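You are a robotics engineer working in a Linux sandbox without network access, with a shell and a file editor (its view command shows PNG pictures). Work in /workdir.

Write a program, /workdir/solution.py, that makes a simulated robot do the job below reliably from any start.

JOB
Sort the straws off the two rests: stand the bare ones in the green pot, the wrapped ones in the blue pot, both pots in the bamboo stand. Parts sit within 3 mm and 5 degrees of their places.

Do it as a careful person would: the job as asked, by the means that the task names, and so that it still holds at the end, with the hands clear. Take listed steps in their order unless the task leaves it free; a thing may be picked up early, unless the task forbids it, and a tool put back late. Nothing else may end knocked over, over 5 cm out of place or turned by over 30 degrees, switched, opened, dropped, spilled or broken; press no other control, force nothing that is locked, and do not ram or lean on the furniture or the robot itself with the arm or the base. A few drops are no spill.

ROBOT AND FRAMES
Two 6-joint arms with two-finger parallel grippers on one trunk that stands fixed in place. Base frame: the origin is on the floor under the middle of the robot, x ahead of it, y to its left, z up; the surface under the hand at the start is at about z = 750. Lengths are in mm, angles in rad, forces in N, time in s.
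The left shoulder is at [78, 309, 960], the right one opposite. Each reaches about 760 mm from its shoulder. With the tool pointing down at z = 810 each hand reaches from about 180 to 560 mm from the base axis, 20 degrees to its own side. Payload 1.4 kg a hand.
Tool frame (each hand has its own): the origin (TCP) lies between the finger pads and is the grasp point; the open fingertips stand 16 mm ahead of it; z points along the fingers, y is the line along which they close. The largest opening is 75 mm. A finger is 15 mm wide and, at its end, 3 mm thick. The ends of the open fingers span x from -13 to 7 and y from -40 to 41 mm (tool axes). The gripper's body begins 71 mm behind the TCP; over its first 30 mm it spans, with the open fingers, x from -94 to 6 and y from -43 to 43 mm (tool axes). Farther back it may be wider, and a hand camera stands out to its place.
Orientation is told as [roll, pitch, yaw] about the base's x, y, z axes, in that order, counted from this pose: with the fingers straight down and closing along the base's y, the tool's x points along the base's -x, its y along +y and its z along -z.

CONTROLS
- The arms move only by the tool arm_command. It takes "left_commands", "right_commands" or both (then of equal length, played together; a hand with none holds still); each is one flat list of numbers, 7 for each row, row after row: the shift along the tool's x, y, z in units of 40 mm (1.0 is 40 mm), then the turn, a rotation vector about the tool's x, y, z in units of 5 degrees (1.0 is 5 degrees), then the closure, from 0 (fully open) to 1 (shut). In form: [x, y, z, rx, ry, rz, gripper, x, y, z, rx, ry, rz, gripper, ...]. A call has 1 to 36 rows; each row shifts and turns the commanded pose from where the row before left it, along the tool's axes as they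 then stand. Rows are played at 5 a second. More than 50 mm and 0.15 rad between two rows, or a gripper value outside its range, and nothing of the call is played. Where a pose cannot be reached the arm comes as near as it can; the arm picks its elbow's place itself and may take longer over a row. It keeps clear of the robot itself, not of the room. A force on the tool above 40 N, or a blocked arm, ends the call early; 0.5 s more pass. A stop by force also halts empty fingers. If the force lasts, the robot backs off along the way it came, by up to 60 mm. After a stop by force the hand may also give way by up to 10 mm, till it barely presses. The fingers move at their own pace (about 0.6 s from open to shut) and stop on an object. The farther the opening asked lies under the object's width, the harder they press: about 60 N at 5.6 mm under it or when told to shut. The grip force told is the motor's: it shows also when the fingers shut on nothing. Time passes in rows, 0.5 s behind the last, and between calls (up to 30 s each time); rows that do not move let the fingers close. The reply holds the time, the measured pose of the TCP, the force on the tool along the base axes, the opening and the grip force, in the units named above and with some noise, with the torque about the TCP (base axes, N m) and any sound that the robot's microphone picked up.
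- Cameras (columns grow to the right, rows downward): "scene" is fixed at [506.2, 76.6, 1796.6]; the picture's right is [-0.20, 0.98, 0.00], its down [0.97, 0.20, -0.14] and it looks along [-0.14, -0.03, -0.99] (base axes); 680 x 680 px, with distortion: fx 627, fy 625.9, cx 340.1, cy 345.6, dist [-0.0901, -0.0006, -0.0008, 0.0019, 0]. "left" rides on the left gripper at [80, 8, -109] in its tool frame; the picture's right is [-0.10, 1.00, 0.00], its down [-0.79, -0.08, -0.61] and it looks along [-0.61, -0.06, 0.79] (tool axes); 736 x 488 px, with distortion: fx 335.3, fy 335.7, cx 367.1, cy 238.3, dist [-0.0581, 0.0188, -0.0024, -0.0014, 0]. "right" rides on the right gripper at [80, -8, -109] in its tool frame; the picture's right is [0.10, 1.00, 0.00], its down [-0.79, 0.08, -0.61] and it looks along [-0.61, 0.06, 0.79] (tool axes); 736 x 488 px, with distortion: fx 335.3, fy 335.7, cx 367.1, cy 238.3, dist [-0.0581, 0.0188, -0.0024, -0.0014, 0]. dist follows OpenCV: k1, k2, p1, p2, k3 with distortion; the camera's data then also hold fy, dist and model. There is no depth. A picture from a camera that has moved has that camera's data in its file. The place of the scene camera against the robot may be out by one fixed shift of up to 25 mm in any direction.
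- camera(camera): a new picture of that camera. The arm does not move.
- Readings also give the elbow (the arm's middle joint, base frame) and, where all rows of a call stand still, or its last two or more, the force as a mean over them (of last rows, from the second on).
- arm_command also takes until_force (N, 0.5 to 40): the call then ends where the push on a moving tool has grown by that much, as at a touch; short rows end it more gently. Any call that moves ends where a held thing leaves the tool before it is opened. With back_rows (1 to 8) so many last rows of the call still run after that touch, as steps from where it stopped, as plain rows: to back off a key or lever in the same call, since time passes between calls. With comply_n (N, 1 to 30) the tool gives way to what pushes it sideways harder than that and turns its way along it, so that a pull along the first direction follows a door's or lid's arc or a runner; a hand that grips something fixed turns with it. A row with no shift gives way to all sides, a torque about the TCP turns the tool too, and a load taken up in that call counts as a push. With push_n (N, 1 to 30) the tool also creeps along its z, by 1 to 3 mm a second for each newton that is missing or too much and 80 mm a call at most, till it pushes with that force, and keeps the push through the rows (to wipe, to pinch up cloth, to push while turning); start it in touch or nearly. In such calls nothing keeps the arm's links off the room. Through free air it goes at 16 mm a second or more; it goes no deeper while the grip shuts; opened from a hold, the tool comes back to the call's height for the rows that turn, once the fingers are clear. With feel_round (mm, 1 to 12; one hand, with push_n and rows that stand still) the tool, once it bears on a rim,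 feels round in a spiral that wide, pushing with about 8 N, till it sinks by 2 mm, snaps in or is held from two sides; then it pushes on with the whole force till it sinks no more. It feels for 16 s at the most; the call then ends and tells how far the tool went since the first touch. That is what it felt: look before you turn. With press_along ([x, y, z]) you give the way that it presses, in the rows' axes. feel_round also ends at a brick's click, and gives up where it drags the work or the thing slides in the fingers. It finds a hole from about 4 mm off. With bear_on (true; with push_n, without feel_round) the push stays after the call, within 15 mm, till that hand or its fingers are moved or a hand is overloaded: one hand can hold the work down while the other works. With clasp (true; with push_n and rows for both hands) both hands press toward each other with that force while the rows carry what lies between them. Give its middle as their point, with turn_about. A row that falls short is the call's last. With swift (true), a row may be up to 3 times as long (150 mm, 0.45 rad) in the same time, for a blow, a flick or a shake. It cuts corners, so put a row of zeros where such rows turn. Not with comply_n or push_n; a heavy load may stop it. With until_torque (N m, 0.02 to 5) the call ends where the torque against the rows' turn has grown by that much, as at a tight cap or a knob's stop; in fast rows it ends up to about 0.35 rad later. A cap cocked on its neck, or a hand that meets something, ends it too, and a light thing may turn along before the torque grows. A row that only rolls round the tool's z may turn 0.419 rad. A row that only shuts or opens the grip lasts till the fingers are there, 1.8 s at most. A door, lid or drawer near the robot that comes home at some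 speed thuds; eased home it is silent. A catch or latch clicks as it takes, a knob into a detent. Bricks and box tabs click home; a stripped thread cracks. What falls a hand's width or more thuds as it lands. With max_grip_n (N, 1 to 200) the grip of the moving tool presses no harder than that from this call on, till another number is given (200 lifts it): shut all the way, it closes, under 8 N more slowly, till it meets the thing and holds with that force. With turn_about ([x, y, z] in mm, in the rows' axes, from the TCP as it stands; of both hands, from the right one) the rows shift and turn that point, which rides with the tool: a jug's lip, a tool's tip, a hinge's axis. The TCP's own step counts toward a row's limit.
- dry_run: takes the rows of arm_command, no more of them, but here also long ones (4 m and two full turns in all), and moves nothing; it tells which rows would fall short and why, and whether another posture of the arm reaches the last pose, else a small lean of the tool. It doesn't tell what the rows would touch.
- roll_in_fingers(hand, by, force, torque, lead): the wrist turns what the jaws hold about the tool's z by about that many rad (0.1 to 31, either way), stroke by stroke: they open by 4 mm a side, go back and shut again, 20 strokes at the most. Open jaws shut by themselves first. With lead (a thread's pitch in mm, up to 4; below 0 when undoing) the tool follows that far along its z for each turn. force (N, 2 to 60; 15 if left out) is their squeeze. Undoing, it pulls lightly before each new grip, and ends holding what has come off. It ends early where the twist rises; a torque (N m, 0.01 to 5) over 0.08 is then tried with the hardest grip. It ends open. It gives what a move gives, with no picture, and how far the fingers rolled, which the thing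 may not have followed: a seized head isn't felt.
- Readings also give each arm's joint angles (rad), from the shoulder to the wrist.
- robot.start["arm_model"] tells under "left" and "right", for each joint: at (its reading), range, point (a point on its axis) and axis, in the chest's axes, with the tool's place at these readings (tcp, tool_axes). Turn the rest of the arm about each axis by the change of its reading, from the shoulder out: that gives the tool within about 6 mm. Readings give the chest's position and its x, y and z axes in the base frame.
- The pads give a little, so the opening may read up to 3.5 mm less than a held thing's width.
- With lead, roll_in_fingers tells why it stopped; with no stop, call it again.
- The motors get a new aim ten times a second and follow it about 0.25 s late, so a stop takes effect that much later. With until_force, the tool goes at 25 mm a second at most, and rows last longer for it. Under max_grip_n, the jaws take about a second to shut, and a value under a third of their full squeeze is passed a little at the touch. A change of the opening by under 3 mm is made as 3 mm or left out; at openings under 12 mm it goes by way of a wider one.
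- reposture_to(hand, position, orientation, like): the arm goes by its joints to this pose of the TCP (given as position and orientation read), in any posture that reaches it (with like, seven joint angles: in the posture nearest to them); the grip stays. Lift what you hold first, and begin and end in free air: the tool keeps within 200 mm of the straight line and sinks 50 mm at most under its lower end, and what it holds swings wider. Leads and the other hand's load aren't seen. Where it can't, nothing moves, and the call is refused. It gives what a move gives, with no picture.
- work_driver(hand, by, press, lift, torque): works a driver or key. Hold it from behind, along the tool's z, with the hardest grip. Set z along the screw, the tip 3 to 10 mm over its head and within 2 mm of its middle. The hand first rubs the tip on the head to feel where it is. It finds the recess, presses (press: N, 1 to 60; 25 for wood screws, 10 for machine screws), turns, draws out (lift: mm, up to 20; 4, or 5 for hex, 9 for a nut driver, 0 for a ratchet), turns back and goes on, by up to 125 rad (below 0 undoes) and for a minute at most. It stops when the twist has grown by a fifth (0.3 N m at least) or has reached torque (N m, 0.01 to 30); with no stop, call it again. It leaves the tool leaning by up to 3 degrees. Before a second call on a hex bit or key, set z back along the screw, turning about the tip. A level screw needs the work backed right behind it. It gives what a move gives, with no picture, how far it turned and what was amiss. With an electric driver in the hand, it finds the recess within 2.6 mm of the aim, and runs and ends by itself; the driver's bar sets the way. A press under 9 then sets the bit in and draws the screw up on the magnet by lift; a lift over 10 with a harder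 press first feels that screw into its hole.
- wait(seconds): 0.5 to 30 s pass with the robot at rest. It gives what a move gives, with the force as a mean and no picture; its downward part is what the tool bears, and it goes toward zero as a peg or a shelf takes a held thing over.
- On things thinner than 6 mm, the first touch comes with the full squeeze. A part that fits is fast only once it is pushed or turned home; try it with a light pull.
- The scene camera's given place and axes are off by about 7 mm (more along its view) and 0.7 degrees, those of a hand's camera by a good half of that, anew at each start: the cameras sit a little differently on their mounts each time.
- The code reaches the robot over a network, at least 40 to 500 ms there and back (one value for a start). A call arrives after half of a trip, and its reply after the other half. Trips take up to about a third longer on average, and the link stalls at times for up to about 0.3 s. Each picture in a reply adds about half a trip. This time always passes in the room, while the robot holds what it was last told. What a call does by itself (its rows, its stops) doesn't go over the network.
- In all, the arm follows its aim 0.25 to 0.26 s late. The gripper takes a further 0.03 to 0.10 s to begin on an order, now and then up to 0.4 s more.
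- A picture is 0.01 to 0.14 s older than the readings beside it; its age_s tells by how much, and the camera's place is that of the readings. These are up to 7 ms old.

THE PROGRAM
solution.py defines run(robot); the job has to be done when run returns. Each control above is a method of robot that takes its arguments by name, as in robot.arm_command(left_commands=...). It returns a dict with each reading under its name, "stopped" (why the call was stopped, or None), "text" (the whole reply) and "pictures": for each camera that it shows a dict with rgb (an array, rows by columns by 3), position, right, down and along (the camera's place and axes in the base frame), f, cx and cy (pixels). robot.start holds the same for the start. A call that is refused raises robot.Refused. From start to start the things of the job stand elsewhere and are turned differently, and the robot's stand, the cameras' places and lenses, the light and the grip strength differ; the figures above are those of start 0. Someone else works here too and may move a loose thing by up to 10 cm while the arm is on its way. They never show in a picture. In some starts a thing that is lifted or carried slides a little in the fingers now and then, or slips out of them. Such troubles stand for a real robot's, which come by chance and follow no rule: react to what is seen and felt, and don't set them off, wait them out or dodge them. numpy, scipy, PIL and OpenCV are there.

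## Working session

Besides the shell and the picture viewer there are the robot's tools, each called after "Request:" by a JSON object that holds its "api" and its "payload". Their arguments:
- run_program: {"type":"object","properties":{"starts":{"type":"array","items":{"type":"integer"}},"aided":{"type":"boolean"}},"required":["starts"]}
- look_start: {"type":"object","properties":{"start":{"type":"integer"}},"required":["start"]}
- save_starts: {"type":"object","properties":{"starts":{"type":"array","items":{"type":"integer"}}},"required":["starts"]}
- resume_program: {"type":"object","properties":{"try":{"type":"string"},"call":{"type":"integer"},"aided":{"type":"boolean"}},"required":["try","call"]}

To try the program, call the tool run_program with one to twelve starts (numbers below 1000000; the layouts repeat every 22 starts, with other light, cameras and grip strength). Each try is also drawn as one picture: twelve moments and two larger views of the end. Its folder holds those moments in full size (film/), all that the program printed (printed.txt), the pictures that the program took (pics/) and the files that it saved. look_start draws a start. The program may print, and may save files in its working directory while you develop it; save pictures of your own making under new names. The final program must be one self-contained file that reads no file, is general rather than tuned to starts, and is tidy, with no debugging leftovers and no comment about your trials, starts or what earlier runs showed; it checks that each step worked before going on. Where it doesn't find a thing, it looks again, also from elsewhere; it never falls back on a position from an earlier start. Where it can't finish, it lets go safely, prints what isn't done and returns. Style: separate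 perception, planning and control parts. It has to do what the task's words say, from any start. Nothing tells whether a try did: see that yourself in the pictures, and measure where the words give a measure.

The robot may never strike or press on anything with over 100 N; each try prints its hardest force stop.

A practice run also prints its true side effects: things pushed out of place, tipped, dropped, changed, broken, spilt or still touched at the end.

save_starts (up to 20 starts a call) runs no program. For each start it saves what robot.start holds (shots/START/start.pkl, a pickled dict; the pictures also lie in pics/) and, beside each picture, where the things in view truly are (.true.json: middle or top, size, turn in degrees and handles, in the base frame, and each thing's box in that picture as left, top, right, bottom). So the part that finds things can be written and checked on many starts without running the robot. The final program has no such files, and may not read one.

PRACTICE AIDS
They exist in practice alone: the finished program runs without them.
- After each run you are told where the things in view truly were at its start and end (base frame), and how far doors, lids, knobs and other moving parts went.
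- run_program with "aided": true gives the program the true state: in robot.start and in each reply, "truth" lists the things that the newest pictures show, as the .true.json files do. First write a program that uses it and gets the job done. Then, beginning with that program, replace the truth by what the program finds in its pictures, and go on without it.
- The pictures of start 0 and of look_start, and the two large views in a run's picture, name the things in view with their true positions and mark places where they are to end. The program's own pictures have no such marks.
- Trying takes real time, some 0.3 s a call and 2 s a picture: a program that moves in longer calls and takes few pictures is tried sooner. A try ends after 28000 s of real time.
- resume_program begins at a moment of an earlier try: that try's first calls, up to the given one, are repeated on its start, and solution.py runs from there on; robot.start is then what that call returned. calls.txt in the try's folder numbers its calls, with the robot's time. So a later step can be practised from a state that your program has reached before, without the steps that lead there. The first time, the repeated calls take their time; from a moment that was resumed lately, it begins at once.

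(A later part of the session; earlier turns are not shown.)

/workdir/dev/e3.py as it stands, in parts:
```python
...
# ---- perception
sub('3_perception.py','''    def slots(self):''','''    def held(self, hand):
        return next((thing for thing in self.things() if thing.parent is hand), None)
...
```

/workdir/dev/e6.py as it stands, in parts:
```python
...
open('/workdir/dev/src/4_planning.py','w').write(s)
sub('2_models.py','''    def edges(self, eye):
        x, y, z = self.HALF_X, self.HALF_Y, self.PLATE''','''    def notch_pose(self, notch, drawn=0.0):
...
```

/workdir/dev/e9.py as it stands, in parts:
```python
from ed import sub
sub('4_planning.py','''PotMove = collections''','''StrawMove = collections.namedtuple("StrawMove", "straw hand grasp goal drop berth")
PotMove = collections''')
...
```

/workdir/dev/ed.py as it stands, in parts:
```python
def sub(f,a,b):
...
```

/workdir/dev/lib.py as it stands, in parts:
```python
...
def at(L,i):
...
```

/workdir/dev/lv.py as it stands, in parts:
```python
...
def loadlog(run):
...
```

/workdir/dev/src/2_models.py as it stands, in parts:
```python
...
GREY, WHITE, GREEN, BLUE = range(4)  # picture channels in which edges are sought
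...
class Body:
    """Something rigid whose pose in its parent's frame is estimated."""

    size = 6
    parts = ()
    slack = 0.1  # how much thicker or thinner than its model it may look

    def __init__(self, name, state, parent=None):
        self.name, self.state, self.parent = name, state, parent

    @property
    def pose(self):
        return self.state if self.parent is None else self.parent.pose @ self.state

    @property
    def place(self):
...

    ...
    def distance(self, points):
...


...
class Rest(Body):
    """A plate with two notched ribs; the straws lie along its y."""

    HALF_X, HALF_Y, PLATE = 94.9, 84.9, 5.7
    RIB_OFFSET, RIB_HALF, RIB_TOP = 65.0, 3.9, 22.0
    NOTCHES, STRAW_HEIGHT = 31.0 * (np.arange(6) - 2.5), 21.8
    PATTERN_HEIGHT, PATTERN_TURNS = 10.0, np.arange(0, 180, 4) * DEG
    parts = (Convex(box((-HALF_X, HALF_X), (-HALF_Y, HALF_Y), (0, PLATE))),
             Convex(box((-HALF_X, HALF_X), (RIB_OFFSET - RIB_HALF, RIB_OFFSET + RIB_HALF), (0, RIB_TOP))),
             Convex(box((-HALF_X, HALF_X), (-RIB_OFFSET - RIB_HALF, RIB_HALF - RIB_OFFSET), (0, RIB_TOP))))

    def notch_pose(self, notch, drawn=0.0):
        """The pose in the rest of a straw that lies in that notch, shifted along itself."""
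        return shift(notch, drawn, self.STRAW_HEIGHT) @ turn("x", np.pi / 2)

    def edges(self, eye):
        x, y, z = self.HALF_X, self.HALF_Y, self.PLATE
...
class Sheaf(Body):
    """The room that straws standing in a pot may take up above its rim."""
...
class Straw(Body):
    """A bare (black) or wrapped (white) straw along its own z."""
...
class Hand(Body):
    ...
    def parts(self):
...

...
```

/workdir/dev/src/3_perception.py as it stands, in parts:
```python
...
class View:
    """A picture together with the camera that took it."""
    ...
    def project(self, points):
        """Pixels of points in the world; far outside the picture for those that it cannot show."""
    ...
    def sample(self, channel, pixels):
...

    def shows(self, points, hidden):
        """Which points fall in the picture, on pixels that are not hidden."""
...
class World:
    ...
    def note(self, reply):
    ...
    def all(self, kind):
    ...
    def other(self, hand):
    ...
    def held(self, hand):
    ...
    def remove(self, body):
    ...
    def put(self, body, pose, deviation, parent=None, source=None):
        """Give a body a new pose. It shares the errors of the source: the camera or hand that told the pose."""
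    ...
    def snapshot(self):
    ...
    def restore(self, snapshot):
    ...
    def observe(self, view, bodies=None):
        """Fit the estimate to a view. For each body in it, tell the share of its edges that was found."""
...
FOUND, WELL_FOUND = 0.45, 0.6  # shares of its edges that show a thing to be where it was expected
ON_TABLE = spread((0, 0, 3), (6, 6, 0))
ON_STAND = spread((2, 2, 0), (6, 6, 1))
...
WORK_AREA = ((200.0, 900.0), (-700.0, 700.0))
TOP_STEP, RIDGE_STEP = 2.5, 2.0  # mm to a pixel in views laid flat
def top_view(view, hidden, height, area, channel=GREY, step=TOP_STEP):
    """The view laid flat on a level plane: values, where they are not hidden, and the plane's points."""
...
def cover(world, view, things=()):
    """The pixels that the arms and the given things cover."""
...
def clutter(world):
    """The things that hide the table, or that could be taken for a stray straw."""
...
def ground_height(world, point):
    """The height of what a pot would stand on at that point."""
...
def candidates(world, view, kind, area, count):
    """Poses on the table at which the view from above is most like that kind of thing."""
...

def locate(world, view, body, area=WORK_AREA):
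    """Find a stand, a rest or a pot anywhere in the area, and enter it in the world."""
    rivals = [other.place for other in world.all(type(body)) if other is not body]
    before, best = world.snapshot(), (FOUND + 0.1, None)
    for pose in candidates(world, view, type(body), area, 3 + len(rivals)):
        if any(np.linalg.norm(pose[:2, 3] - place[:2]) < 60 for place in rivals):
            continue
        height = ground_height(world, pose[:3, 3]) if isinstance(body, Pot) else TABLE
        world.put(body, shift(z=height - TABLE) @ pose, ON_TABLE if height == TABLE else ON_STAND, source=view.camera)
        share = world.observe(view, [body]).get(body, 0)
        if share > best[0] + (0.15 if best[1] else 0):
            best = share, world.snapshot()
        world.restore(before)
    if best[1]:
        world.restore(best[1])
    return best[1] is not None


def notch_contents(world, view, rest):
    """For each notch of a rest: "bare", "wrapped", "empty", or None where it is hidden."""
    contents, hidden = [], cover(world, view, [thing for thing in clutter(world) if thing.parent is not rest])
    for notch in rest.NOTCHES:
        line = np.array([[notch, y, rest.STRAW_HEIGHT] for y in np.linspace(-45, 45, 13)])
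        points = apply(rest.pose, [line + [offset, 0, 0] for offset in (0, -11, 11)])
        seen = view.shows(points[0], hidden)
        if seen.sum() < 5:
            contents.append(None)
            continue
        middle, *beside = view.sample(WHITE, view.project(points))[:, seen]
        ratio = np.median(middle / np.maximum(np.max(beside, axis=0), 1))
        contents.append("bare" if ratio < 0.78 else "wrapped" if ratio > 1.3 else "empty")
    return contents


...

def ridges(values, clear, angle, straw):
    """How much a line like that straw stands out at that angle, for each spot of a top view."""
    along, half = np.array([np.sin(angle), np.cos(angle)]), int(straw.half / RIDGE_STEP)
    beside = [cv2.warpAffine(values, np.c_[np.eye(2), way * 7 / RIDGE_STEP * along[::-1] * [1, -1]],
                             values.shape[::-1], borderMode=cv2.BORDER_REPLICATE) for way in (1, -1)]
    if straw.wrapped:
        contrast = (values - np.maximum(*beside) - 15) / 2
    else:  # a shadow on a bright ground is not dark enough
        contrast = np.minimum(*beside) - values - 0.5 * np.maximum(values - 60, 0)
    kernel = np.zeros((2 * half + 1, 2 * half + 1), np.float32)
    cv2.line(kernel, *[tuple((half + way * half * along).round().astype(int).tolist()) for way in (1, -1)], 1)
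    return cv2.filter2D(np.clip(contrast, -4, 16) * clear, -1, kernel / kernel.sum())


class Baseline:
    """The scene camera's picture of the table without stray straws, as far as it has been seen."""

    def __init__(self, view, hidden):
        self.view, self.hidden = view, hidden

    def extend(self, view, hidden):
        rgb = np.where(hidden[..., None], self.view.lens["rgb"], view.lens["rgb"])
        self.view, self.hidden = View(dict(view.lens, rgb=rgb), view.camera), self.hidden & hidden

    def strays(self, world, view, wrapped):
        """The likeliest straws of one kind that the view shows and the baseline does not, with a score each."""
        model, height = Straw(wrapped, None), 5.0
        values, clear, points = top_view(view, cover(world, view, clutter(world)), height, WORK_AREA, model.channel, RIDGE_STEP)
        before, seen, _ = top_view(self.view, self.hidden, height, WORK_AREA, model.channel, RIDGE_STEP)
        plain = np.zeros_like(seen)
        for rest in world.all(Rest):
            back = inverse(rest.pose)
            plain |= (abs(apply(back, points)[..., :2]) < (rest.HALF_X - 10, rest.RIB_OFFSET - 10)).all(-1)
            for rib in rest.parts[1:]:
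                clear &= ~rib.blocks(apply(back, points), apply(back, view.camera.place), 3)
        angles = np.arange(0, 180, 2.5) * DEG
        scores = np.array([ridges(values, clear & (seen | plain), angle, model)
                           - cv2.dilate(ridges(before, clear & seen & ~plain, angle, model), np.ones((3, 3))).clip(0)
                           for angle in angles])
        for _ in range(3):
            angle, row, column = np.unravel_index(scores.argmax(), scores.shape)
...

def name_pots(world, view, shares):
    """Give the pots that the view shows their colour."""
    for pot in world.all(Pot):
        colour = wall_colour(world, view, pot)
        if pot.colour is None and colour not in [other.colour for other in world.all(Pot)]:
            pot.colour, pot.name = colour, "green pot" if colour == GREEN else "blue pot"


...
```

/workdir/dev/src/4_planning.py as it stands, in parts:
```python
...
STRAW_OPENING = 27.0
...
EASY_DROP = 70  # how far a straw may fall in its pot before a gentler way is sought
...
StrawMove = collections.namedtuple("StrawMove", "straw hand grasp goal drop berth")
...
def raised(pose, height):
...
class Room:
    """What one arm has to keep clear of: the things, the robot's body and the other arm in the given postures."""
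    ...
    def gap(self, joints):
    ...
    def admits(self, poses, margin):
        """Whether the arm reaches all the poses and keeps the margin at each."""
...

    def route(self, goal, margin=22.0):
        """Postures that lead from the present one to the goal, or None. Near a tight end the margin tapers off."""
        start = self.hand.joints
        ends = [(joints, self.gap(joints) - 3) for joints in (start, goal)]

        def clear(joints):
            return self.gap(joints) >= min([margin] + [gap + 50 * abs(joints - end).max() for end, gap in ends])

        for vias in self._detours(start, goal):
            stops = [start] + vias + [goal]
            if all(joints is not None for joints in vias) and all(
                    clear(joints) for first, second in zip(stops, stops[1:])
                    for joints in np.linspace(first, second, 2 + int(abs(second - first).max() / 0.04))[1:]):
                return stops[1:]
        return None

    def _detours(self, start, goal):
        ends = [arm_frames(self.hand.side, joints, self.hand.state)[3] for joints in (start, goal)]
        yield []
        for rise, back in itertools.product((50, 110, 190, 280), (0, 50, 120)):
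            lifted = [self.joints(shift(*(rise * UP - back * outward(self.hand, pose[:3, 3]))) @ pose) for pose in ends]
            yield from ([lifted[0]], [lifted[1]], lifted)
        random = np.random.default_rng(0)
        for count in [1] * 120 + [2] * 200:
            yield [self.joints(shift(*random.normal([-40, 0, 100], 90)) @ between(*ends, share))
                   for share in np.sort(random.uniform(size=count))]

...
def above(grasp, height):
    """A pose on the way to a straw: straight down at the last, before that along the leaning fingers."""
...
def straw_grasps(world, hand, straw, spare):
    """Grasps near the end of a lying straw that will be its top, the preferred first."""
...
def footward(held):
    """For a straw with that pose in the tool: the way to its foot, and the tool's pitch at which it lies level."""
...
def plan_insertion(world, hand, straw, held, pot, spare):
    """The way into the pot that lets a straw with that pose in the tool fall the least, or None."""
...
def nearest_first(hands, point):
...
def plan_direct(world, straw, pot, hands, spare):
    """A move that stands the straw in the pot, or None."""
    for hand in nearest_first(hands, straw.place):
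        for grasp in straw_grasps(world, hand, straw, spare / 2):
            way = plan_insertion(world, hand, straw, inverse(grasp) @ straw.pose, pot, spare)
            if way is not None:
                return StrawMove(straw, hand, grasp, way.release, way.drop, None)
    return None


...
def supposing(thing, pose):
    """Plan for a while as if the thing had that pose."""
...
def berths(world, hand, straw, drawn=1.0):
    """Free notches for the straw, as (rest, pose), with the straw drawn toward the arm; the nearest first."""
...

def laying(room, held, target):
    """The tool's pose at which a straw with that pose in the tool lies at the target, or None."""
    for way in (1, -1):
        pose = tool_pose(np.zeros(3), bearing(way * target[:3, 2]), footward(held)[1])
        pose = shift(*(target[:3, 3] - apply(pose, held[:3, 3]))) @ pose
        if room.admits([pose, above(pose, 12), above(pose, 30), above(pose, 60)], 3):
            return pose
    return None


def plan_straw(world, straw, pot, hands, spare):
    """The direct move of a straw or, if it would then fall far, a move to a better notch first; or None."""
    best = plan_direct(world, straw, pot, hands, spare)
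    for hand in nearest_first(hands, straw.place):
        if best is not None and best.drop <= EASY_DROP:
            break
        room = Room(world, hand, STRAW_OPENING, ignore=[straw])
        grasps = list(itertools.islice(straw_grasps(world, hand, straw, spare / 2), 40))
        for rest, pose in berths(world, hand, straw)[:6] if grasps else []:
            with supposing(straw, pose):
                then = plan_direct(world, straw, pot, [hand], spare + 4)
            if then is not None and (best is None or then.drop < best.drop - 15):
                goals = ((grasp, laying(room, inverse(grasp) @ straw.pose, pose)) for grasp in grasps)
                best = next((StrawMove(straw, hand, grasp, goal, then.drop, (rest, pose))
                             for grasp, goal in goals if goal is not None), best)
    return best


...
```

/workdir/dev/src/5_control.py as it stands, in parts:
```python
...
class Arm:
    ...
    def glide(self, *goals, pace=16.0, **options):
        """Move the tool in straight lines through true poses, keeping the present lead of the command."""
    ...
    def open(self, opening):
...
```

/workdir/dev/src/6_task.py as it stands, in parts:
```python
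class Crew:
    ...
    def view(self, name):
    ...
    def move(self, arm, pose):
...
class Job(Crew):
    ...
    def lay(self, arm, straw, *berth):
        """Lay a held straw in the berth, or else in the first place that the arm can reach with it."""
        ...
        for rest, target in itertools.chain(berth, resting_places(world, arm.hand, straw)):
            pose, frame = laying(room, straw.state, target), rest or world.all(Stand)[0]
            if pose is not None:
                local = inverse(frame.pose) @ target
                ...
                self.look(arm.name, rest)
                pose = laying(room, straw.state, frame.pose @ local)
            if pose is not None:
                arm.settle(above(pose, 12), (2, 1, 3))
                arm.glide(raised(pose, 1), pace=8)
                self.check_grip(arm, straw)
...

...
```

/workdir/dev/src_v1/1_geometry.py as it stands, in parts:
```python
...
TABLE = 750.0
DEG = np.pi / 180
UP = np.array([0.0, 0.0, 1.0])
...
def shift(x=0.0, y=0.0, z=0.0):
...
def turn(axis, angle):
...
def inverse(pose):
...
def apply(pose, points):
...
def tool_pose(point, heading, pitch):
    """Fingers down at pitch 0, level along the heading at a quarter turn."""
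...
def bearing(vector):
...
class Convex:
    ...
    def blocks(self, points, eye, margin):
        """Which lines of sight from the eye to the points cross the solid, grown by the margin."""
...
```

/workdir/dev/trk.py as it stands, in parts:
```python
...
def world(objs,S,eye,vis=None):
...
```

View /workdir/view/a.png

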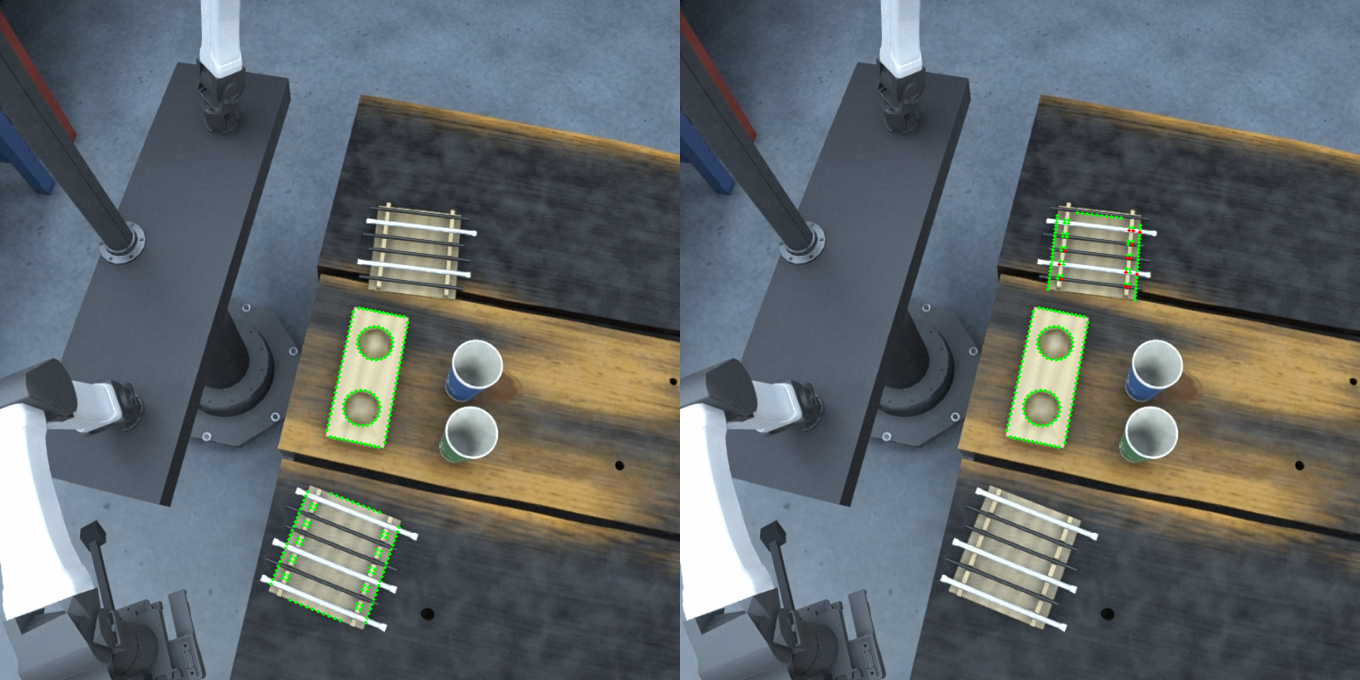

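```bash
cd /workdir/dev; cat lv.py | head -30; cat > t17.py <<'E'
from lib import *
import os,gc
rows=[]
for run in sorted(os.listdir('/workdir/runs')):
    if run[:3]<'008' or run=='009_start42': continue
    L=loadlog(run)
    for i,d in enumerate(L):
        if 'world' not in d or 'scene' not in d['pictures'] and i>33: continue
        try: w,v=at(L,i)
        except Exception as e: continue
        if not w.all(Rest): continue
        sh=w.observe(v,w.all(Rest))
        T=[t for t in d.get('truth',[]) if 'straw' in t['name'] and 'rest' not in t['name'] and abs(t['centre'][2]-772)<4]
        for r in w.all(Rest):
            if sh.get(r,0)<0.85: continue
            hidden=cover(w,v,[t for t in w.all(Pot)]+[Sheaf(p) for p in w.all(Pot) if p.straws])
            for notch in r.NOTCHES:
                line = np.array([[notch, y, r.STRAW_HEIGHT] for y in np.linspace(-45, 45, 13)])
                points = apply(r.pose, [line + [offset, 0, 0] for offset in (0, -11, 11)])
                seen=v.shows(points[0],hidden)
                if seen.sum()<5: continue
                px=v.project(points)
                m,*b=v.sample(WHITE,px)[:,seen];ratio=np.median(m/np.max(b,0))
                g=v.sample(GREY,px)[:,seen];white=np.median(m/g[0]-np.max(np.array(b)/g[1:],0)),np.median(m/g[0]-np.min(np.array(b)/g[1:],0))
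                near=[t for t in T if abs(apply(inverse(r.pose),t['centre'])[0]-notch)<14 and abs(apply(inverse(r.pose),t['centre'])[1])<70]
                lab='empty' if not near else 'wrapped' if 'sleeved' in near[0]['name'] else 'bare'
                rows.append((lab,next(iter(d['pictures']))=='scene',ratio,*white,run,i))
    del L;gc.collect()
for sc in (True,False):
  for lab in ('bare','empty','wrapped'):
    R=np.array([r[2:5] for r in rows if r[0]==lab and r[1]==sc])
    if len(R): print(sc,lab,len(R),'\n',np.percentile(R,[0,1,5,50,95,99,100],axis=0).T)
print([r for r in rows if r[0]=='empty' and not .85<r[2]<1.08][:20])
E
python t17.py
```

```text
import sys,pickle,cv2,numpy as np
def loadlog(run):
    L=pickle.load(open(f'/workdir/runs/{run}/log.pkl','rb'))
    for d in L:
        for p in d['pictures'].values():
            if 'png' in p: p['rgb']=cv2.imdecode(p.pop('png'),1)
    return L
def montage(ims,path,cols=3):
    H=max(i.shape[0] for i in ims);W=max(i.shape[1] for i in ims)
    ims=[cv2.copyMakeBorder(i,0,H-i.shape[0],0,W-i.shape[1],0) for i in ims]
    while len(ims)%cols: ims.append(ims[0]*0)
    cv2.imwrite(path,np.vstack([np.hstack(ims[i:i+cols]) for i in range(0,len(ims),cols)]))
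if __name__=='__main__':
    L=loadlog(sys.argv[1]);ims=[]
    P=[(i,c,p) for i,d in enumerate(L) for c,p in d['pictures'].items()]
    print([(k,i,c) for k,(i,c,p) in enumerate(P)])
    for k in map(int,sys.argv[3:]):
        i,c,p=P[k];im=p['rgb'][:,:,::-1].copy();cv2.putText(im,f'{k}:{i} {c}',(5,25),0,0.8,(0,0,255),2);ims.append(im)
    montage(ims,'/workdir/view/a.png',int(sys.argv[2]))
True bare 95 
 [[0.5  0.51 0.51 0.52 0.59 0.59 0.59]
 [0.06 0.06 0.06 0.07 0.08 0.11 0.11]
 [0.07 0.07 0.07 0.08 0.09 0.12 0.12]]
True empty 1016 
 [[ 0.97  0.97  0.98  0.99  1.03  1.03  1.05]
 [-0.12 -0.12 -0.02 -0.    0.    0.    0.  ]
 [-0.01 -0.   -0.    0.    0.01  0.01  0.02]]
True wrapped 394 
 [[ 0.77  0.89  0.89  1.35  1.56  1.7   1.79]
 [-0.04 -0.    0.    0.08  0.14  0.15  0.18]
 [ 0.02  0.03  0.03  0.1   0.14  0.15  0.2 ]]
False bare 158 
 [[ 0.28  0.3   0.38  0.62  0.86  1.19  1.38]
 [-0.06 -0.05 -0.03  0.19  0.24  0.26  0.27]
 [ 0.01  0.01  0.03  0.2   0.26  0.42  0.44]]
False wrapped 122 
 [[ 0.7   0.79  0.9   1.44  1.99  2.2   2.37]
 [-0.08 -0.07 -0.04  0.11  0.18  0.21  0.22]
 [-0.01 -0.01  0.    0.12  0.2   0.29  0.39]]
[]
```

```bash
cd /workdir/dev; sed -i '$d' t17.py; cat >> t17.py <<'E'
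import collections
print(collections.Counter((r[5],round(r[2],1)) for r in rows if r[0]=='wrapped' and r[1] and r[2]<1.2))
print([(r[5],r[6],round(r[2],2)) for r in rows if r[0]=='wrapped' and r[1] and r[2]<1.1][::6])
print([(r[5],r[6],round(r[2],2)) for r in rows if r[0]=='bare' and not r[1] and r[2]>.78])
E
python t17.py | tail -3
```

```text
Counter({('008_start11', np.float32(0.9)): 47, ('008_start11', np.float32(1.2)): 31, ('009_start33', np.float32(1.2)): 2, ('008_start11', np.float32(0.8)): 1, ('009_start28', np.float32(1.2)): 1})
[('008_start11', 407, np.float32(0.9)), ('008_start11', 505, np.float32(0.9)), ('008_start11', 619, np.float32(0.9)), ('008_start11', 730, np.float32(0.89)), ('008_start11', 844, np.float32(0.89)), ('008_start11', 958, np.float32(0.9)), ('008_start11', 1059, np.float32(0.89)), ('008_start11', 1173, np.float32(0.89))]
[('008_start1', 21, np.float32(0.86)), ('008_start1', 28, np.float32(0.84)), ('008_start1', 28, np.float32(0.81)), ('008_start1', 28, np.float32(0.79)), ('008_start1', 30, np.float32(0.87)), ('008_start1', 30, np.float32(0.86)), ('008_start1', 30, np.float32(0.81)), ('008_start1', 30, np.float32(1.38)), ('008_start11', 28, np.float32(0.9)), ('008_start11', 30, np.float32(1.01)), ('009_start23', 23, np.float32(0.82)), ('009_start23', 30, np.float32(0.86)), ('009_start23', 30, np.float32(0.86)), ('009_start23', 30, np.float32(0.82)), ('009_start23', 30, np.float32(1.34)), ('009_start28', 21, np.float32(0.8)), ('009_start28', 28, np.float32(0.84)), ('009_start28', 30, np.float32(0.78)), ('009_start33', 28, np.float32(0.98)), ('009_start33', 30, np.float32(1.07)), ('009_start35', 30, np.float32(0.94)), ('009_start39', 30, np.float32(0.85))]
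```

```bash
cd /workdir/dev; rm -rf src_v2; cp -r src src_v2; cat ed.py; cat t2.py; cat > e10.py <<'E'
from ed import sub
# --- rest location
sub('2_models.py','''    slack = 0.1  # how much thicker or thinner than its model it may look
''','''    slack = 0.1  # how much thicker or thinner than its model it may look
    NEAR_MISSES = ()  # shifts along its x at which many of its edges would seem to fit as well
''')
sub('2_models.py','''    PATTERN_HEIGHT, PATTERN_TURNS = 10.0, np.arange(0, 180, 4) * DEG
''','''    PATTERN_HEIGHT, PATTERN_TURNS = 10.0, np.arange(0, 180, 4) * DEG
    NEAR_MISSES = (16, -16, 31, -31, 8, -8, 23, -23)
''')
sub('3_perception.py','''def locate(world, view, body, area=WORK_AREA):
    """Find a stand, a rest or a pot anywhere in the area, and enter it in the world."""
    rivals = [other.place for other in world.all(type(body)) if other is not body]
    before, best = world.snapshot(), (FOUND + 0.1, None)
    for pose in candidates(world, view, type(body), area, 3 + len(rivals)):
        if any(np.linalg.norm(pose[:2, 3] - place[:2]) < 60 for place in rivals):
            continue
        height = ground_height(world, pose[:3, 3]) if isinstance(body, Pot) else TABLE
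        world.put(body, shift(z=height - TABLE) @ pose, ON_TABLE if height == TABLE else ON_STAND, source=view.camera)
        share = world.observe(view, [body]).get(body, 0)
        if share > best[0] + (0.15 if best[1] else 0):
            best = share, world.snapshot()
        world.restore(before)
''','''def try_pose(world, view, body, pose):
    """The share of its edges that a standing body shows near a rough pose, and the estimate that goes with it."""
    height = ground_height(world, pose[:3, 3]) if isinstance(body, Pot) else TABLE
    before, best = world.snapshot(), (0, None)
    for offset in (0, *body.NEAR_MISSES):
        world.put(body, shift(z=height - TABLE) @ pose @ shift(offset), ON_TABLE if height == TABLE else ON_STAND,
                  source=view.camera)
        share = world.observe(view, [body]).get(body, 0)
        if share > best[0]:
            best = share, world.snapshot()
        world.restore(before)
        if not 0.3 < best[0] < 0.97:
            break
    return best


def locate(world, view, body, area=WORK_AREA):
    """Find a stand, a rest or a pot anywhere in the area, and enter it in the world."""
    rivals = [other.place for other in world.all(type(body)) if other is not body]
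    best = FOUND + 0.1, None
    for pose in candidates(world, view, type(body), area, 3 + len(rivals)):
        if all(np.linalg.norm(pose[:2, 3] - place[:2]) > 60 for place in rivals):
            trial = try_pose(world, view, body, pose)
            if trial[0] > best[0] + (0.15 if best[1] else 0):
                best = trial
''')
sub('3_perception.py','''    """For each notch of a rest: "bare", "wrapped", "empty", or None where it is hidden."""''','''    """For each notch of a rest seen from above: "bare", "wrapped", "empty", or None where that is not plain."""''')
sub('3_perception.py','''"bare" if ratio < 0.78 else "wrapped" if ratio > 1.3 else "empty")''','''"bare" if ratio < 0.78 else "wrapped" if ratio > 1.1 else "empty" if 0.92 < ratio < 1.07 else None)''')
# --- routes
sub('4_planning.py','''    def route(self, goal, margin=22.0):
        """Postures that lead from the present one to the goal, or None. Near a tight end the margin tapers off."""
        start = self.hand.joints
        ends = [(joints, self.gap(joints) - 3) for joints in (start, goal)]

        def clear(joints):
            return self.gap(joints) >= min([margin] + [gap + 50 * abs(joints - end).max() for end, gap in ends])

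        for vias in self._detours(start, goal):
            stops = [start] + vias + [goal]
            if all(joints is not None for joints in vias) and all(
                    clear(joints) for first, second in zip(stops, stops[1:])
                    for joints in np.linspace(first, second, 2 + int(abs(second - first).max() / 0.04))[1:]):
                return stops[1:]
        return None
''','''    def route(self, goal):
        """Postures that lead from the present one to the goal, or None. Near a tight end the margin tapers off."""
        start = self.hand.joints
        ends = [(joints, self.gap(joints) - 3) for joints in (start, goal)]
        for margin, taper in ((22, 50), (14, 20), (7, 0)):
            for vias in self._detours(start, goal):
                stops = [start] + vias + [goal]
                if all(joints is not None for joints in vias) and all(
                        self.gap(joints) >= min([margin] + [gap + taper * abs(joints - end).max() for end, gap in ends])
                        for first, second in zip(stops, stops[1:])
                        for joints in np.linspace(first, second, 2 + int(abs(second - first).max() / 0.04))[1:]):
                    return stops[1:]
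        return None
''')
sub('4_planning.py','''        for rise, back in itertools.product((50, 110, 190, 280), (0, 50, 120)):''','''        for rise, back in itertools.product((50, 110, 190, 280), (0, 25, 50, 120)):''')
# --- direct moves and relays
sub('4_planning.py','''    """A move that stands the straw in the pot, or None."""
    for hand in nearest_first(hands, straw.place):
        for grasp in straw_grasps(world, hand, straw, spare / 2):
            way = plan_insertion(world, hand, straw, inverse(grasp) @ straw.pose, pot, spare)
            if way is not None:
                return StrawMove(straw, hand, grasp, way.release, way.drop, None)
    return None
''','''    """A move that stands the straw in the pot: the first gentle one, else the gentlest of the first few; or None."""
    moves = []
    for hand in nearest_first(hands, straw.place):
        for grasp in straw_grasps(world, hand, straw, spare / 2):
            way = plan_insertion(world, hand, straw, inverse(grasp) @ straw.pose, pot, spare)
            if way is not None:
                moves.append(StrawMove(straw, hand, grasp, way.release, way.drop, None))
                if way.drop <= EASY_DROP or len(moves) == 5:
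                    return min(moves, key=lambda move: move.drop)
    return min(moves, key=lambda move: move.drop, default=None)
''')
sub('4_planning.py','''def laying(room, held, target):
    """The tool's pose at which a straw with that pose in the tool lies at the target, or None."""
    for way in (1, -1):
        pose = tool_pose(np.zeros(3), bearing(way * target[:3, 2]), footward(held)[1])
        pose = shift(*(target[:3, 3] - apply(pose, held[:3, 3]))) @ pose
        if room.admits([pose, above(pose, 12), above(pose, 30), above(pose, 60)], 3):
            return pose
    return None
''','''def laying(room, held, target, margin):
    """The tool's pose at which a straw with that pose in the tool lies just over the target, or None."""
    for way, height in itertools.product((1, -1), (1, 2.5, 4)):
        pose = tool_pose(np.zeros(3), bearing(way * target[:3, 2]), footward(held)[1])
        pose = shift(*(target[:3, 3] + height * UP - apply(pose, held[:3, 3]))) @ pose
        if room.admits([pose, above(pose, 12), above(pose, 30), above(pose, 60)], margin):
            return pose
    return None
''')
sub('4_planning.py','''        if best is not None and best.drop <= EASY_DROP:
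            break
        room = Room(world, hand, STRAW_OPENING, ignore=[straw])
        grasps = list(itertools.islice(straw_grasps(world, hand, straw, spare / 2), 40))
        for rest, pose in berths(world, hand, straw)[:6] if grasps else []:
            with supposing(straw, pose):
                then = plan_direct(world, straw, pot, [hand], spare + 4)
            if then is not None and (best is None or then.drop < best.drop - 15):
                goals = ((grasp, laying(room, inverse(grasp) @ straw.pose, pose)) for grasp in grasps)
''','''        if best is not None and (best.drop <= EASY_DROP or straw.tries > 2):
            break
        room = Room(world, hand, STRAW_OPENING, ignore=[straw])
        grasps = list(itertools.islice(straw_grasps(world, hand, straw, spare / 2), 40))
        for rest, pose in berths(world, hand, straw)[:6] if grasps else []:
            if np.linalg.norm(pose[:3, 3] - straw.place) < 8:
                continue
            with supposing(straw, pose):
                then = plan_direct(world, straw, pot, [hand], spare + 4)
            if then is not None and (best is None or then.drop < best.drop - 15):
                goals = ((grasp, laying(room, inverse(grasp) @ straw.pose, pose, 4)) for grasp in grasps)
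''')
sub('6_task.py','''laying(room, straw.state, target), rest''','''laying(room, straw.state, target, 2), rest''')
sub('6_task.py','''laying(room, straw.state, frame.pose @ local)''','''laying(room, straw.state, frame.pose @ local, 1)''')
sub('6_task.py','''arm.glide(raised(pose, 1), pace=8)''','''arm.glide(pose, pace=8)''')
E
python e10.py; python t14.py | head -0; python t15.py 2>&1 | grep -v '^    \['
```

```text
def sub(f,a,b):
    f='/workdir/dev/src/'+f if not f.startswith('/') else f
    s=open(f).read();assert s.count(a)==1,(f,a,s.count(a));open(f,'w').write(s.replace(a,b))
from lib import *
for s in map(int,sys.argv[1:]):
    t0=time.time();w=trueworld(s);P={p.name:p for p in w.all(Pot)};out=[];HH=list(w.hands.values())
    for _ in range(3):
        pots=sorted(P.values(),key=lambda p:-p.place[0])
        far=[p for p in pots if max(stretch(h,p.place) for h in HH)>EASY_STRETCH]
        if not far: break
        pl=plan_staging(w,far) or plan_staging(w,[p for p in pots if p not in far]+far)
        if pl is None: out.append('NOSTAGE');break
        out.append('STAGE %s%s%s%.0f'%(pl.pot.name,pl.place[:2].astype(int),pl.hand.name[0],pl.cost));pl.pot.state=shift(*pl.place)
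    busy=None
    for wr in(False,True):
        pot=P['blue' if wr else 'green']
        for _ in range(14):
            S=[st for st in w.all(Straw) if st.wrapped==wr]
            if not S: break
            m=choose_straw(w,S,pot,busy)
            if m is None: out.append('--%d'%len(S));[w.remove(x) for x in S];break
            busy=m.hand;st=m.straw
            if m.berth: st.parent=m.berth[0];st.state=inverse(st.parent.pose)@m.berth[1];out.append('R');continue
            pot.straws.append(st);held=inverse(m.grasp)@st.pose
            out.append('%s%d/%d'%(m.hand.name[0],round(footward(held)[1]/DEG),m.drop))
            w.remove(st)
    t1=time.time();H=dict(zip((P['green'],P['blue']),w.all(Stand)[0].holes()))
    while H:
        p=plan_seating(w,H)
        if p is None: out.append('NOSEAT');break
        out.append('%s:%s%.0f@%.0f'%(p.pot.name[0],p.hand.name[0],p.cost,np.arccos(-p.hold[2,2])/DEG));p.pot.state=shift(*H.pop(p.pot))
    print(s,' '.join(out),'%.0f+%.0fs'%(t1-t0,time.time()-t1),flush=True)
009_start35 131 bare straw [ 538.54 -381.62  771.52] pot [ 627.35 -119.97  750.41] 593.9708177706375
  drop 56 held [41.5  -0.   -6.39] 15.000000000000005 berth [ 509.93 -376.83  771.8 ]
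  real [42.41  0.   -7.59] 14.747590143350688
009_start35 150 bare straw [ 548.91 -319.96  771.51] pot [ 627.89 -118.95  750.28] 594.5752452942589
  drop 56 held [41.5   0.   -6.39] 15.000000000000002 berth [ 510.37 -376.54  771.8 ]
  real [41.13  0.   -8.74] 15.147170383255187
009_start39 106 bare straw [522.39 128.2  771.69] pot [ 607.21 -195.07  750.  ] 736.5702653047242
  drop 56 held [ 76.94  -0.   -28.35] 24.999999999999996 berth None
  real [43.05  0.   -7.63] 15.355834069657972
009_start39 119 bare straw [523.65  96.76 771.72] pot [ 607.22 -195.19  750.  ] 737.489412905462
  drop 50 held [ 40.35   0.   -10.05] 20.000000000000004 berth [492.61 189.28 771.8 ]
  real [ 41.13   0.   -11.25] 20.076408897938652
009_start33 369 wrapped straw [ 525.08 -286.15  771.8 ] pot [620.02  58.78 750.  ] 675.1375590717411
  drop 68 held [ 72.3    0.   -21.68] 20.000000000000004 berth None
  real [ 77.67  -0.   -24.87] 20.399133777691635
009_start28 331 wrapped straw [ 537.99 -529.16  772.64] pot [719.99  -0.61 750.19] 724.655552638767
  drop 44 held [ 66.99   0.   -42.61] 35.00000000000001 berth [ 443.29 -397.27  771.8 ]
  real [302.52  -0.   -43.58] 44.47850145784748
009_start28 186 bare straw [ 519.89 -502.83  771.56] pot [ 636.48 -131.03  750.3 ] 600.341679593786
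  drop 44 held [41.5  -0.   -6.39] 14.999999999999998 berth [ 462.58 -423.87  771.8 ]
  real [42.77 -0.   -7.02] 15.06089923214734
009_start33 317 wrapped straw [ 574.3  -348.07  772.69] pot [620.52  57.06 750.  ] 675.8024131457702
  drop 62 held [ 66.99   0.   -42.61] 35.0 berth [ 524.18 -287.57  771.8 ]
  real [27.79  0.   -5.42] 19.871755044858247
```

```bash
cd /workdir/dev; cat > e11.py <<'E'
from ed import sub
s=open('src/3_perception.py').read()
a=s.index('def ridges(');b=s.index('def name_pots')
s=s[:a]+'''def ridges(values, clear, angle, straw):
    """How much a line like that straw stands out at that angle, for each spot of a top view, and how much it runs on."""
    along = np.array([np.sin(angle), np.cos(angle)])

    def shifted(image, offset):
        return [cv2.warpAffine(image, np.c_[np.eye(2), way * offset / RIDGE_STEP], image.shape[::-1],
                               borderMode=cv2.BORDER_REPLICATE) for way in (1, -1)]

    def smeared(image, reach):
        half = int(reach / RIDGE_STEP)
        kernel = np.zeros((2 * half + 1, 2 * half + 1), np.float32)
        cv2.line(kernel, *[tuple((half + way * half * along).round().astype(int).tolist()) for way in (1, -1)], 1)
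        return cv2.filter2D(image, -1, kernel / kernel.sum())

    beside = shifted(values, 7 * along[::-1] * [1, -1])
    if straw.wrapped:
        contrast = (values - np.maximum(*beside) - 15) / 2
    else:  # a shadow on a bright ground is not dark enough
        contrast = np.minimum(*beside) - values - 0.5 * np.maximum(values - 60, 0)
    contrast = np.clip(contrast, -4, 16) * clear
    beyond = shifted(cv2.dilate(smeared(contrast, 30), np.ones((3, 3))), (straw.half + 45) * along)
    return smeared(contrast, straw.half), np.maximum(*beyond).clip(0)


class Baseline:
    """The scene camera's picture of the table without stray straws, as far as it has been seen."""

    def __init__(self, view, hidden):
        self.view, self.hidden = view, hidden

    def extend(self, view, hidden):
        rgb = np.where(hidden[..., None], self.view.lens["rgb"], view.lens["rgb"])
        self.view, self.hidden = View(dict(view.lens, rgb=rgb), view.camera), self.hidden & hidden

    def strays(self, world, view, wrapped):
        """The likeliest straws of one kind that the view shows and the baseline does not, with a score each."""
        model, height = Straw(wrapped, None), 5.0
        values, clear, points = top_view(view, cover(world, view, clutter(world)), height, WORK_AREA, model.channel, RIDGE_STEP)
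        before, seen, _ = top_view(self.view, self.hidden, height, WORK_AREA, model.channel, RIDGE_STEP)
        for rest in world.all(Rest):
            back = inverse(rest.pose)
            for rib in rest.parts[1:]:
                clear &= ~rib.blocks(apply(back, points), apply(back, view.camera.place), 4)
        weight, scores = 1 if view.camera is self.view.camera else 4, []
        angles = np.arange(0, 180, 2.5) * DEG
        for angle in angles:
            (now, beyond), (earlier, _) = ridges(values, clear, angle, model), ridges(before, clear & seen, angle, model)
            scores.append(now - np.maximum(weight * cv2.dilate(earlier, np.ones((3, 3))), beyond - 2).clip(0))
        scores = np.array(scores)
        for _ in range(3):
            angle, row, column = np.unravel_index(scores.argmax(), scores.shape)
            pose = shift(*points[row, column]) @ turn("z", angles[angle]) @ turn("y", np.pi / 2)
            yield scores.max(), Straw(wrapped, pose)
            local = apply(inverse(pose), points)
            scores[:, (np.hypot(local[..., 0], local[..., 1]) < 14) & (abs(local[..., 2]) < 2 * model.half)] = 0


'''+s[b:]
open('src/3_perception.py','w').write(s)
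E
python e11.py; cat > t18.py <<'E'
from lib import *
def base(L):
    w,v=at(L,17);w.note(L[13]);v=View(L[15]['pictures']['scene'],w.cameras['scene']);h=cover(w,v,clutter(w));B=Baseline(v,h)
    w.note(L[0]);h0=cover(w,v);B.extend(View(L[0]['pictures']['scene'],w.cameras['scene']),h|h0);return B
run=sys.argv[1];L=loadlog(run);B=base(L);blank=sys.argv[2]=='blank'
if blank: B.hidden[:]=True
for i in map(int,sys.argv[3:]):
    while not L[i]['pictures']: i+=1
    w,v=at(L,i);w.observe(v);B.view.camera=w.cameras['scene']
    for s in w.all(Straw):
        if s.parent is None and s.place[2]<768: w.remove(s)
    T=[t for t in L[i].get('truth',[]) if 'straw' in t['name'] and 'rest' not in t['name'] and t['centre'][2]<768]
    for wr in (False,True):
        print(i,*L[i]['pictures'],wr,[('%.1f'%x,*t.place[:2].round().astype(int).tolist(),'T'*any(t.distance(np.array([k['centre']]))[0]<9 and ('sleeved' in k['name'])==wr for k in T)) for x,t in B.strays(w,v,wr)],flush=True)
E
python - <<'E'
from lib import *
for r,a,b in (('009_start39',160,410),('009_start33',328,460)):
    L=loadlog(r);print([(i,list(L[i]['pictures'])[0][0]) for i in range(a,b) if L[i]['pictures'] and (i<240 or i>374 and r[-1]=='3' or 'scene' in L[i]['pictures'])])
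E
(python t18.py 009_start39 base 163 180 197 199 201 > /tmp/a.txt; python t18.py 009_start39 blank 163 180 199 >> /tmp/a.txt ) & (python t18.py 009_start33 base 222 333 379 381 > /tmp/b.txt;python t18.py 009_start33 blank 222 333 381 >> /tmp/b.txt); wait; cat /tmp/a.txt /tmp/b.txt
```

```text
[(163, 's'), (165, 'l'), (167, 'l'), (170, 'l'), (172, 'l'), (175, 'l'), (177, 'l'), (180, 'l'), (182, 'l'), (184, 'l'), (187, 'l'), (189, 'l'), (192, 'l'), (194, 'l'), (197, 'l'), (199, 'l'), (201, 'l'), (204, 'r'), (206, 'r'), (209, 'r'), (211, 'r'), (214, 'r'), (216, 'r'), (219, 'r'), (221, 'r'), (225, 'r'), (226, 's'), (229, 's'), (231, 'l'), (233, 'l'), (235, 'l'), (238, 'l'), (268, 's'), (271, 's'), (275, 's'), (278, 's'), (407, 's')]
[(333, 's'), (377, 's'), (379, 'l'), (381, 'l'), (383, 'l'), (386, 'l'), (388, 'l'), (391, 'r'), (393, 'r'), (395, 's'), (397, 'l'), (399, 'l'), (401, 'l'), (404, 'l'), (406, 'l'), (409, 'l'), (411, 'l'), (415, 'r'), (416, 'l'), (418, 'r'), (419, 'l'), (424, 'l'), (426, 'l'), (435, 'l'), (436, 'r'), (438, 'l'), (439, 'r'), (442, 'l'), (443, 'r'), (446, 'l'), (447, 'r'), (451, 's'), (453, 'l'), (455, 'l'), (457, 'l')]
163 scene False [('5.6', 498, 314, 'T'), ('4.6', 484, 272, 'T'), ('3.3', 496, 328, 'T')]
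163 scene True [('0.1', 470, 280, ''), ('0.0', 476, 318, ''), ('0.0', 474, -348, '')]
180 left False [('9.5', 478, 284, 'T'), ('7.1', 520, 328, 'T'), ('6.0', 520, 212, '')]
180 left True [('3.4', 484, 280, ''), ('2.8', 446, 94, ''), ('2.2', 466, 318, '')]
197 left False [('14.0', 390, -108, ''), ('10.9', 404, -290, ''), ('8.5', 472, 274, 'T')]
197 left True [('4.2', 462, 280, ''), ('3.1', 446, 98, ''), ('2.5', 458, 318, '')]
199 left False [('12.0', 870, -282, ''), ('7.4', 746, 88, ''), ('4.9', 482, -284, '')]
199 left True [('1.7', 496, -458, ''), ('1.5', 514, -462, ''), ('1.2', 482, -450, '')]
201 left False [('4.0', 692, -282, ''), ('3.5', 830, -280, ''), ('2.6', 718, 116, '')]
201 left True [('1.0', 564, 128, ''), ('0.9', 564, 4, ''), ('0.9', 550, 112, '')]
163 scene False [('13.4', 692, -298, ''), ('11.0', 898, -298, ''), ('8.3', 540, 484, '')]
163 scene True [('0.3', 458, -362, ''), ('0.3', 516, -508, ''), ('0.1', 470, 280, '')]
180 left False [('11.9', 518, 212, ''), ('11.3', 494, 326, 'T'), ('10.2', 724, 84, '')]
180 left True [('3.4', 484, 280, ''), ('2.8', 446, 94, ''), ('2.2', 466, 318, '')]
199 left False [('12.0', 870, -282, ''), ('7.5', 726, 86, ''), ('4.9', 482, -284, '')]
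199 left True [('1.7', 496, -458, ''), ('1.5', 514, -462, ''), ('1.2', 482, -450, '')]
222 scene False [('0.8', 772, -200, ''), ('0.8', 582, -200, ''), ('0.5', 420, 206, '')]
222 scene True [('1.5', 484, -290, ''), ('0.7', 434, 240, ''), ('0.3', 752, -678, '')]
333 scene False [('11.0', 484, -394, ''), ('2.3', 374, -198, ''), ('1.9', 522, -384, '')]
333 scene True [('12.0', 516, -392, 'T'), ('11.9', 508, -406, 'T'), ('3.9', 484, -292, '')]
379 left False [('13.9', 326, 110, ''), ('9.3', 438, -12, ''), ('8.9', 718, -190, '')]
379 left True [('6.9', 432, 240, ''), ('0.4', 446, 236, ''), ('0.3', 556, -242, '')]
381 left False [('12.6', 326, 136, ''), ('11.1', 336, -112, ''), ('9.8', 438, -32, '')]
381 left True [('3.0', 432, 270, ''), ('0.6', 518, -132, ''), ('0.5', 450, 316, '')]
222 scene False [('14.5', 708, -666, ''), ('13.4', 742, -204, ''), ('10.2', 506, -668, '')]
222 scene True [('4.0', 612, -678, ''), ('2.1', 842, -676, ''), ('1.5', 484, -290, '')]
333 scene False [('15.8', 710, -666, ''), ('13.6', 748, -202, ''), ('11.0', 484, -394, '')]
333 scene True [('12.0', 516, -392, 'T'), ('11.9', 508, -406, 'T'), ('3.9', 484, -292, '')]
381 left False [('12.6', 326, 136, ''), ('11.1', 336, -112, ''), ('9.8', 438, -32, '')]
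381 left True [('3.0', 432, 272, ''), ('0.6', 518, -132, ''), ('0.5', 450, 316, '')]
```

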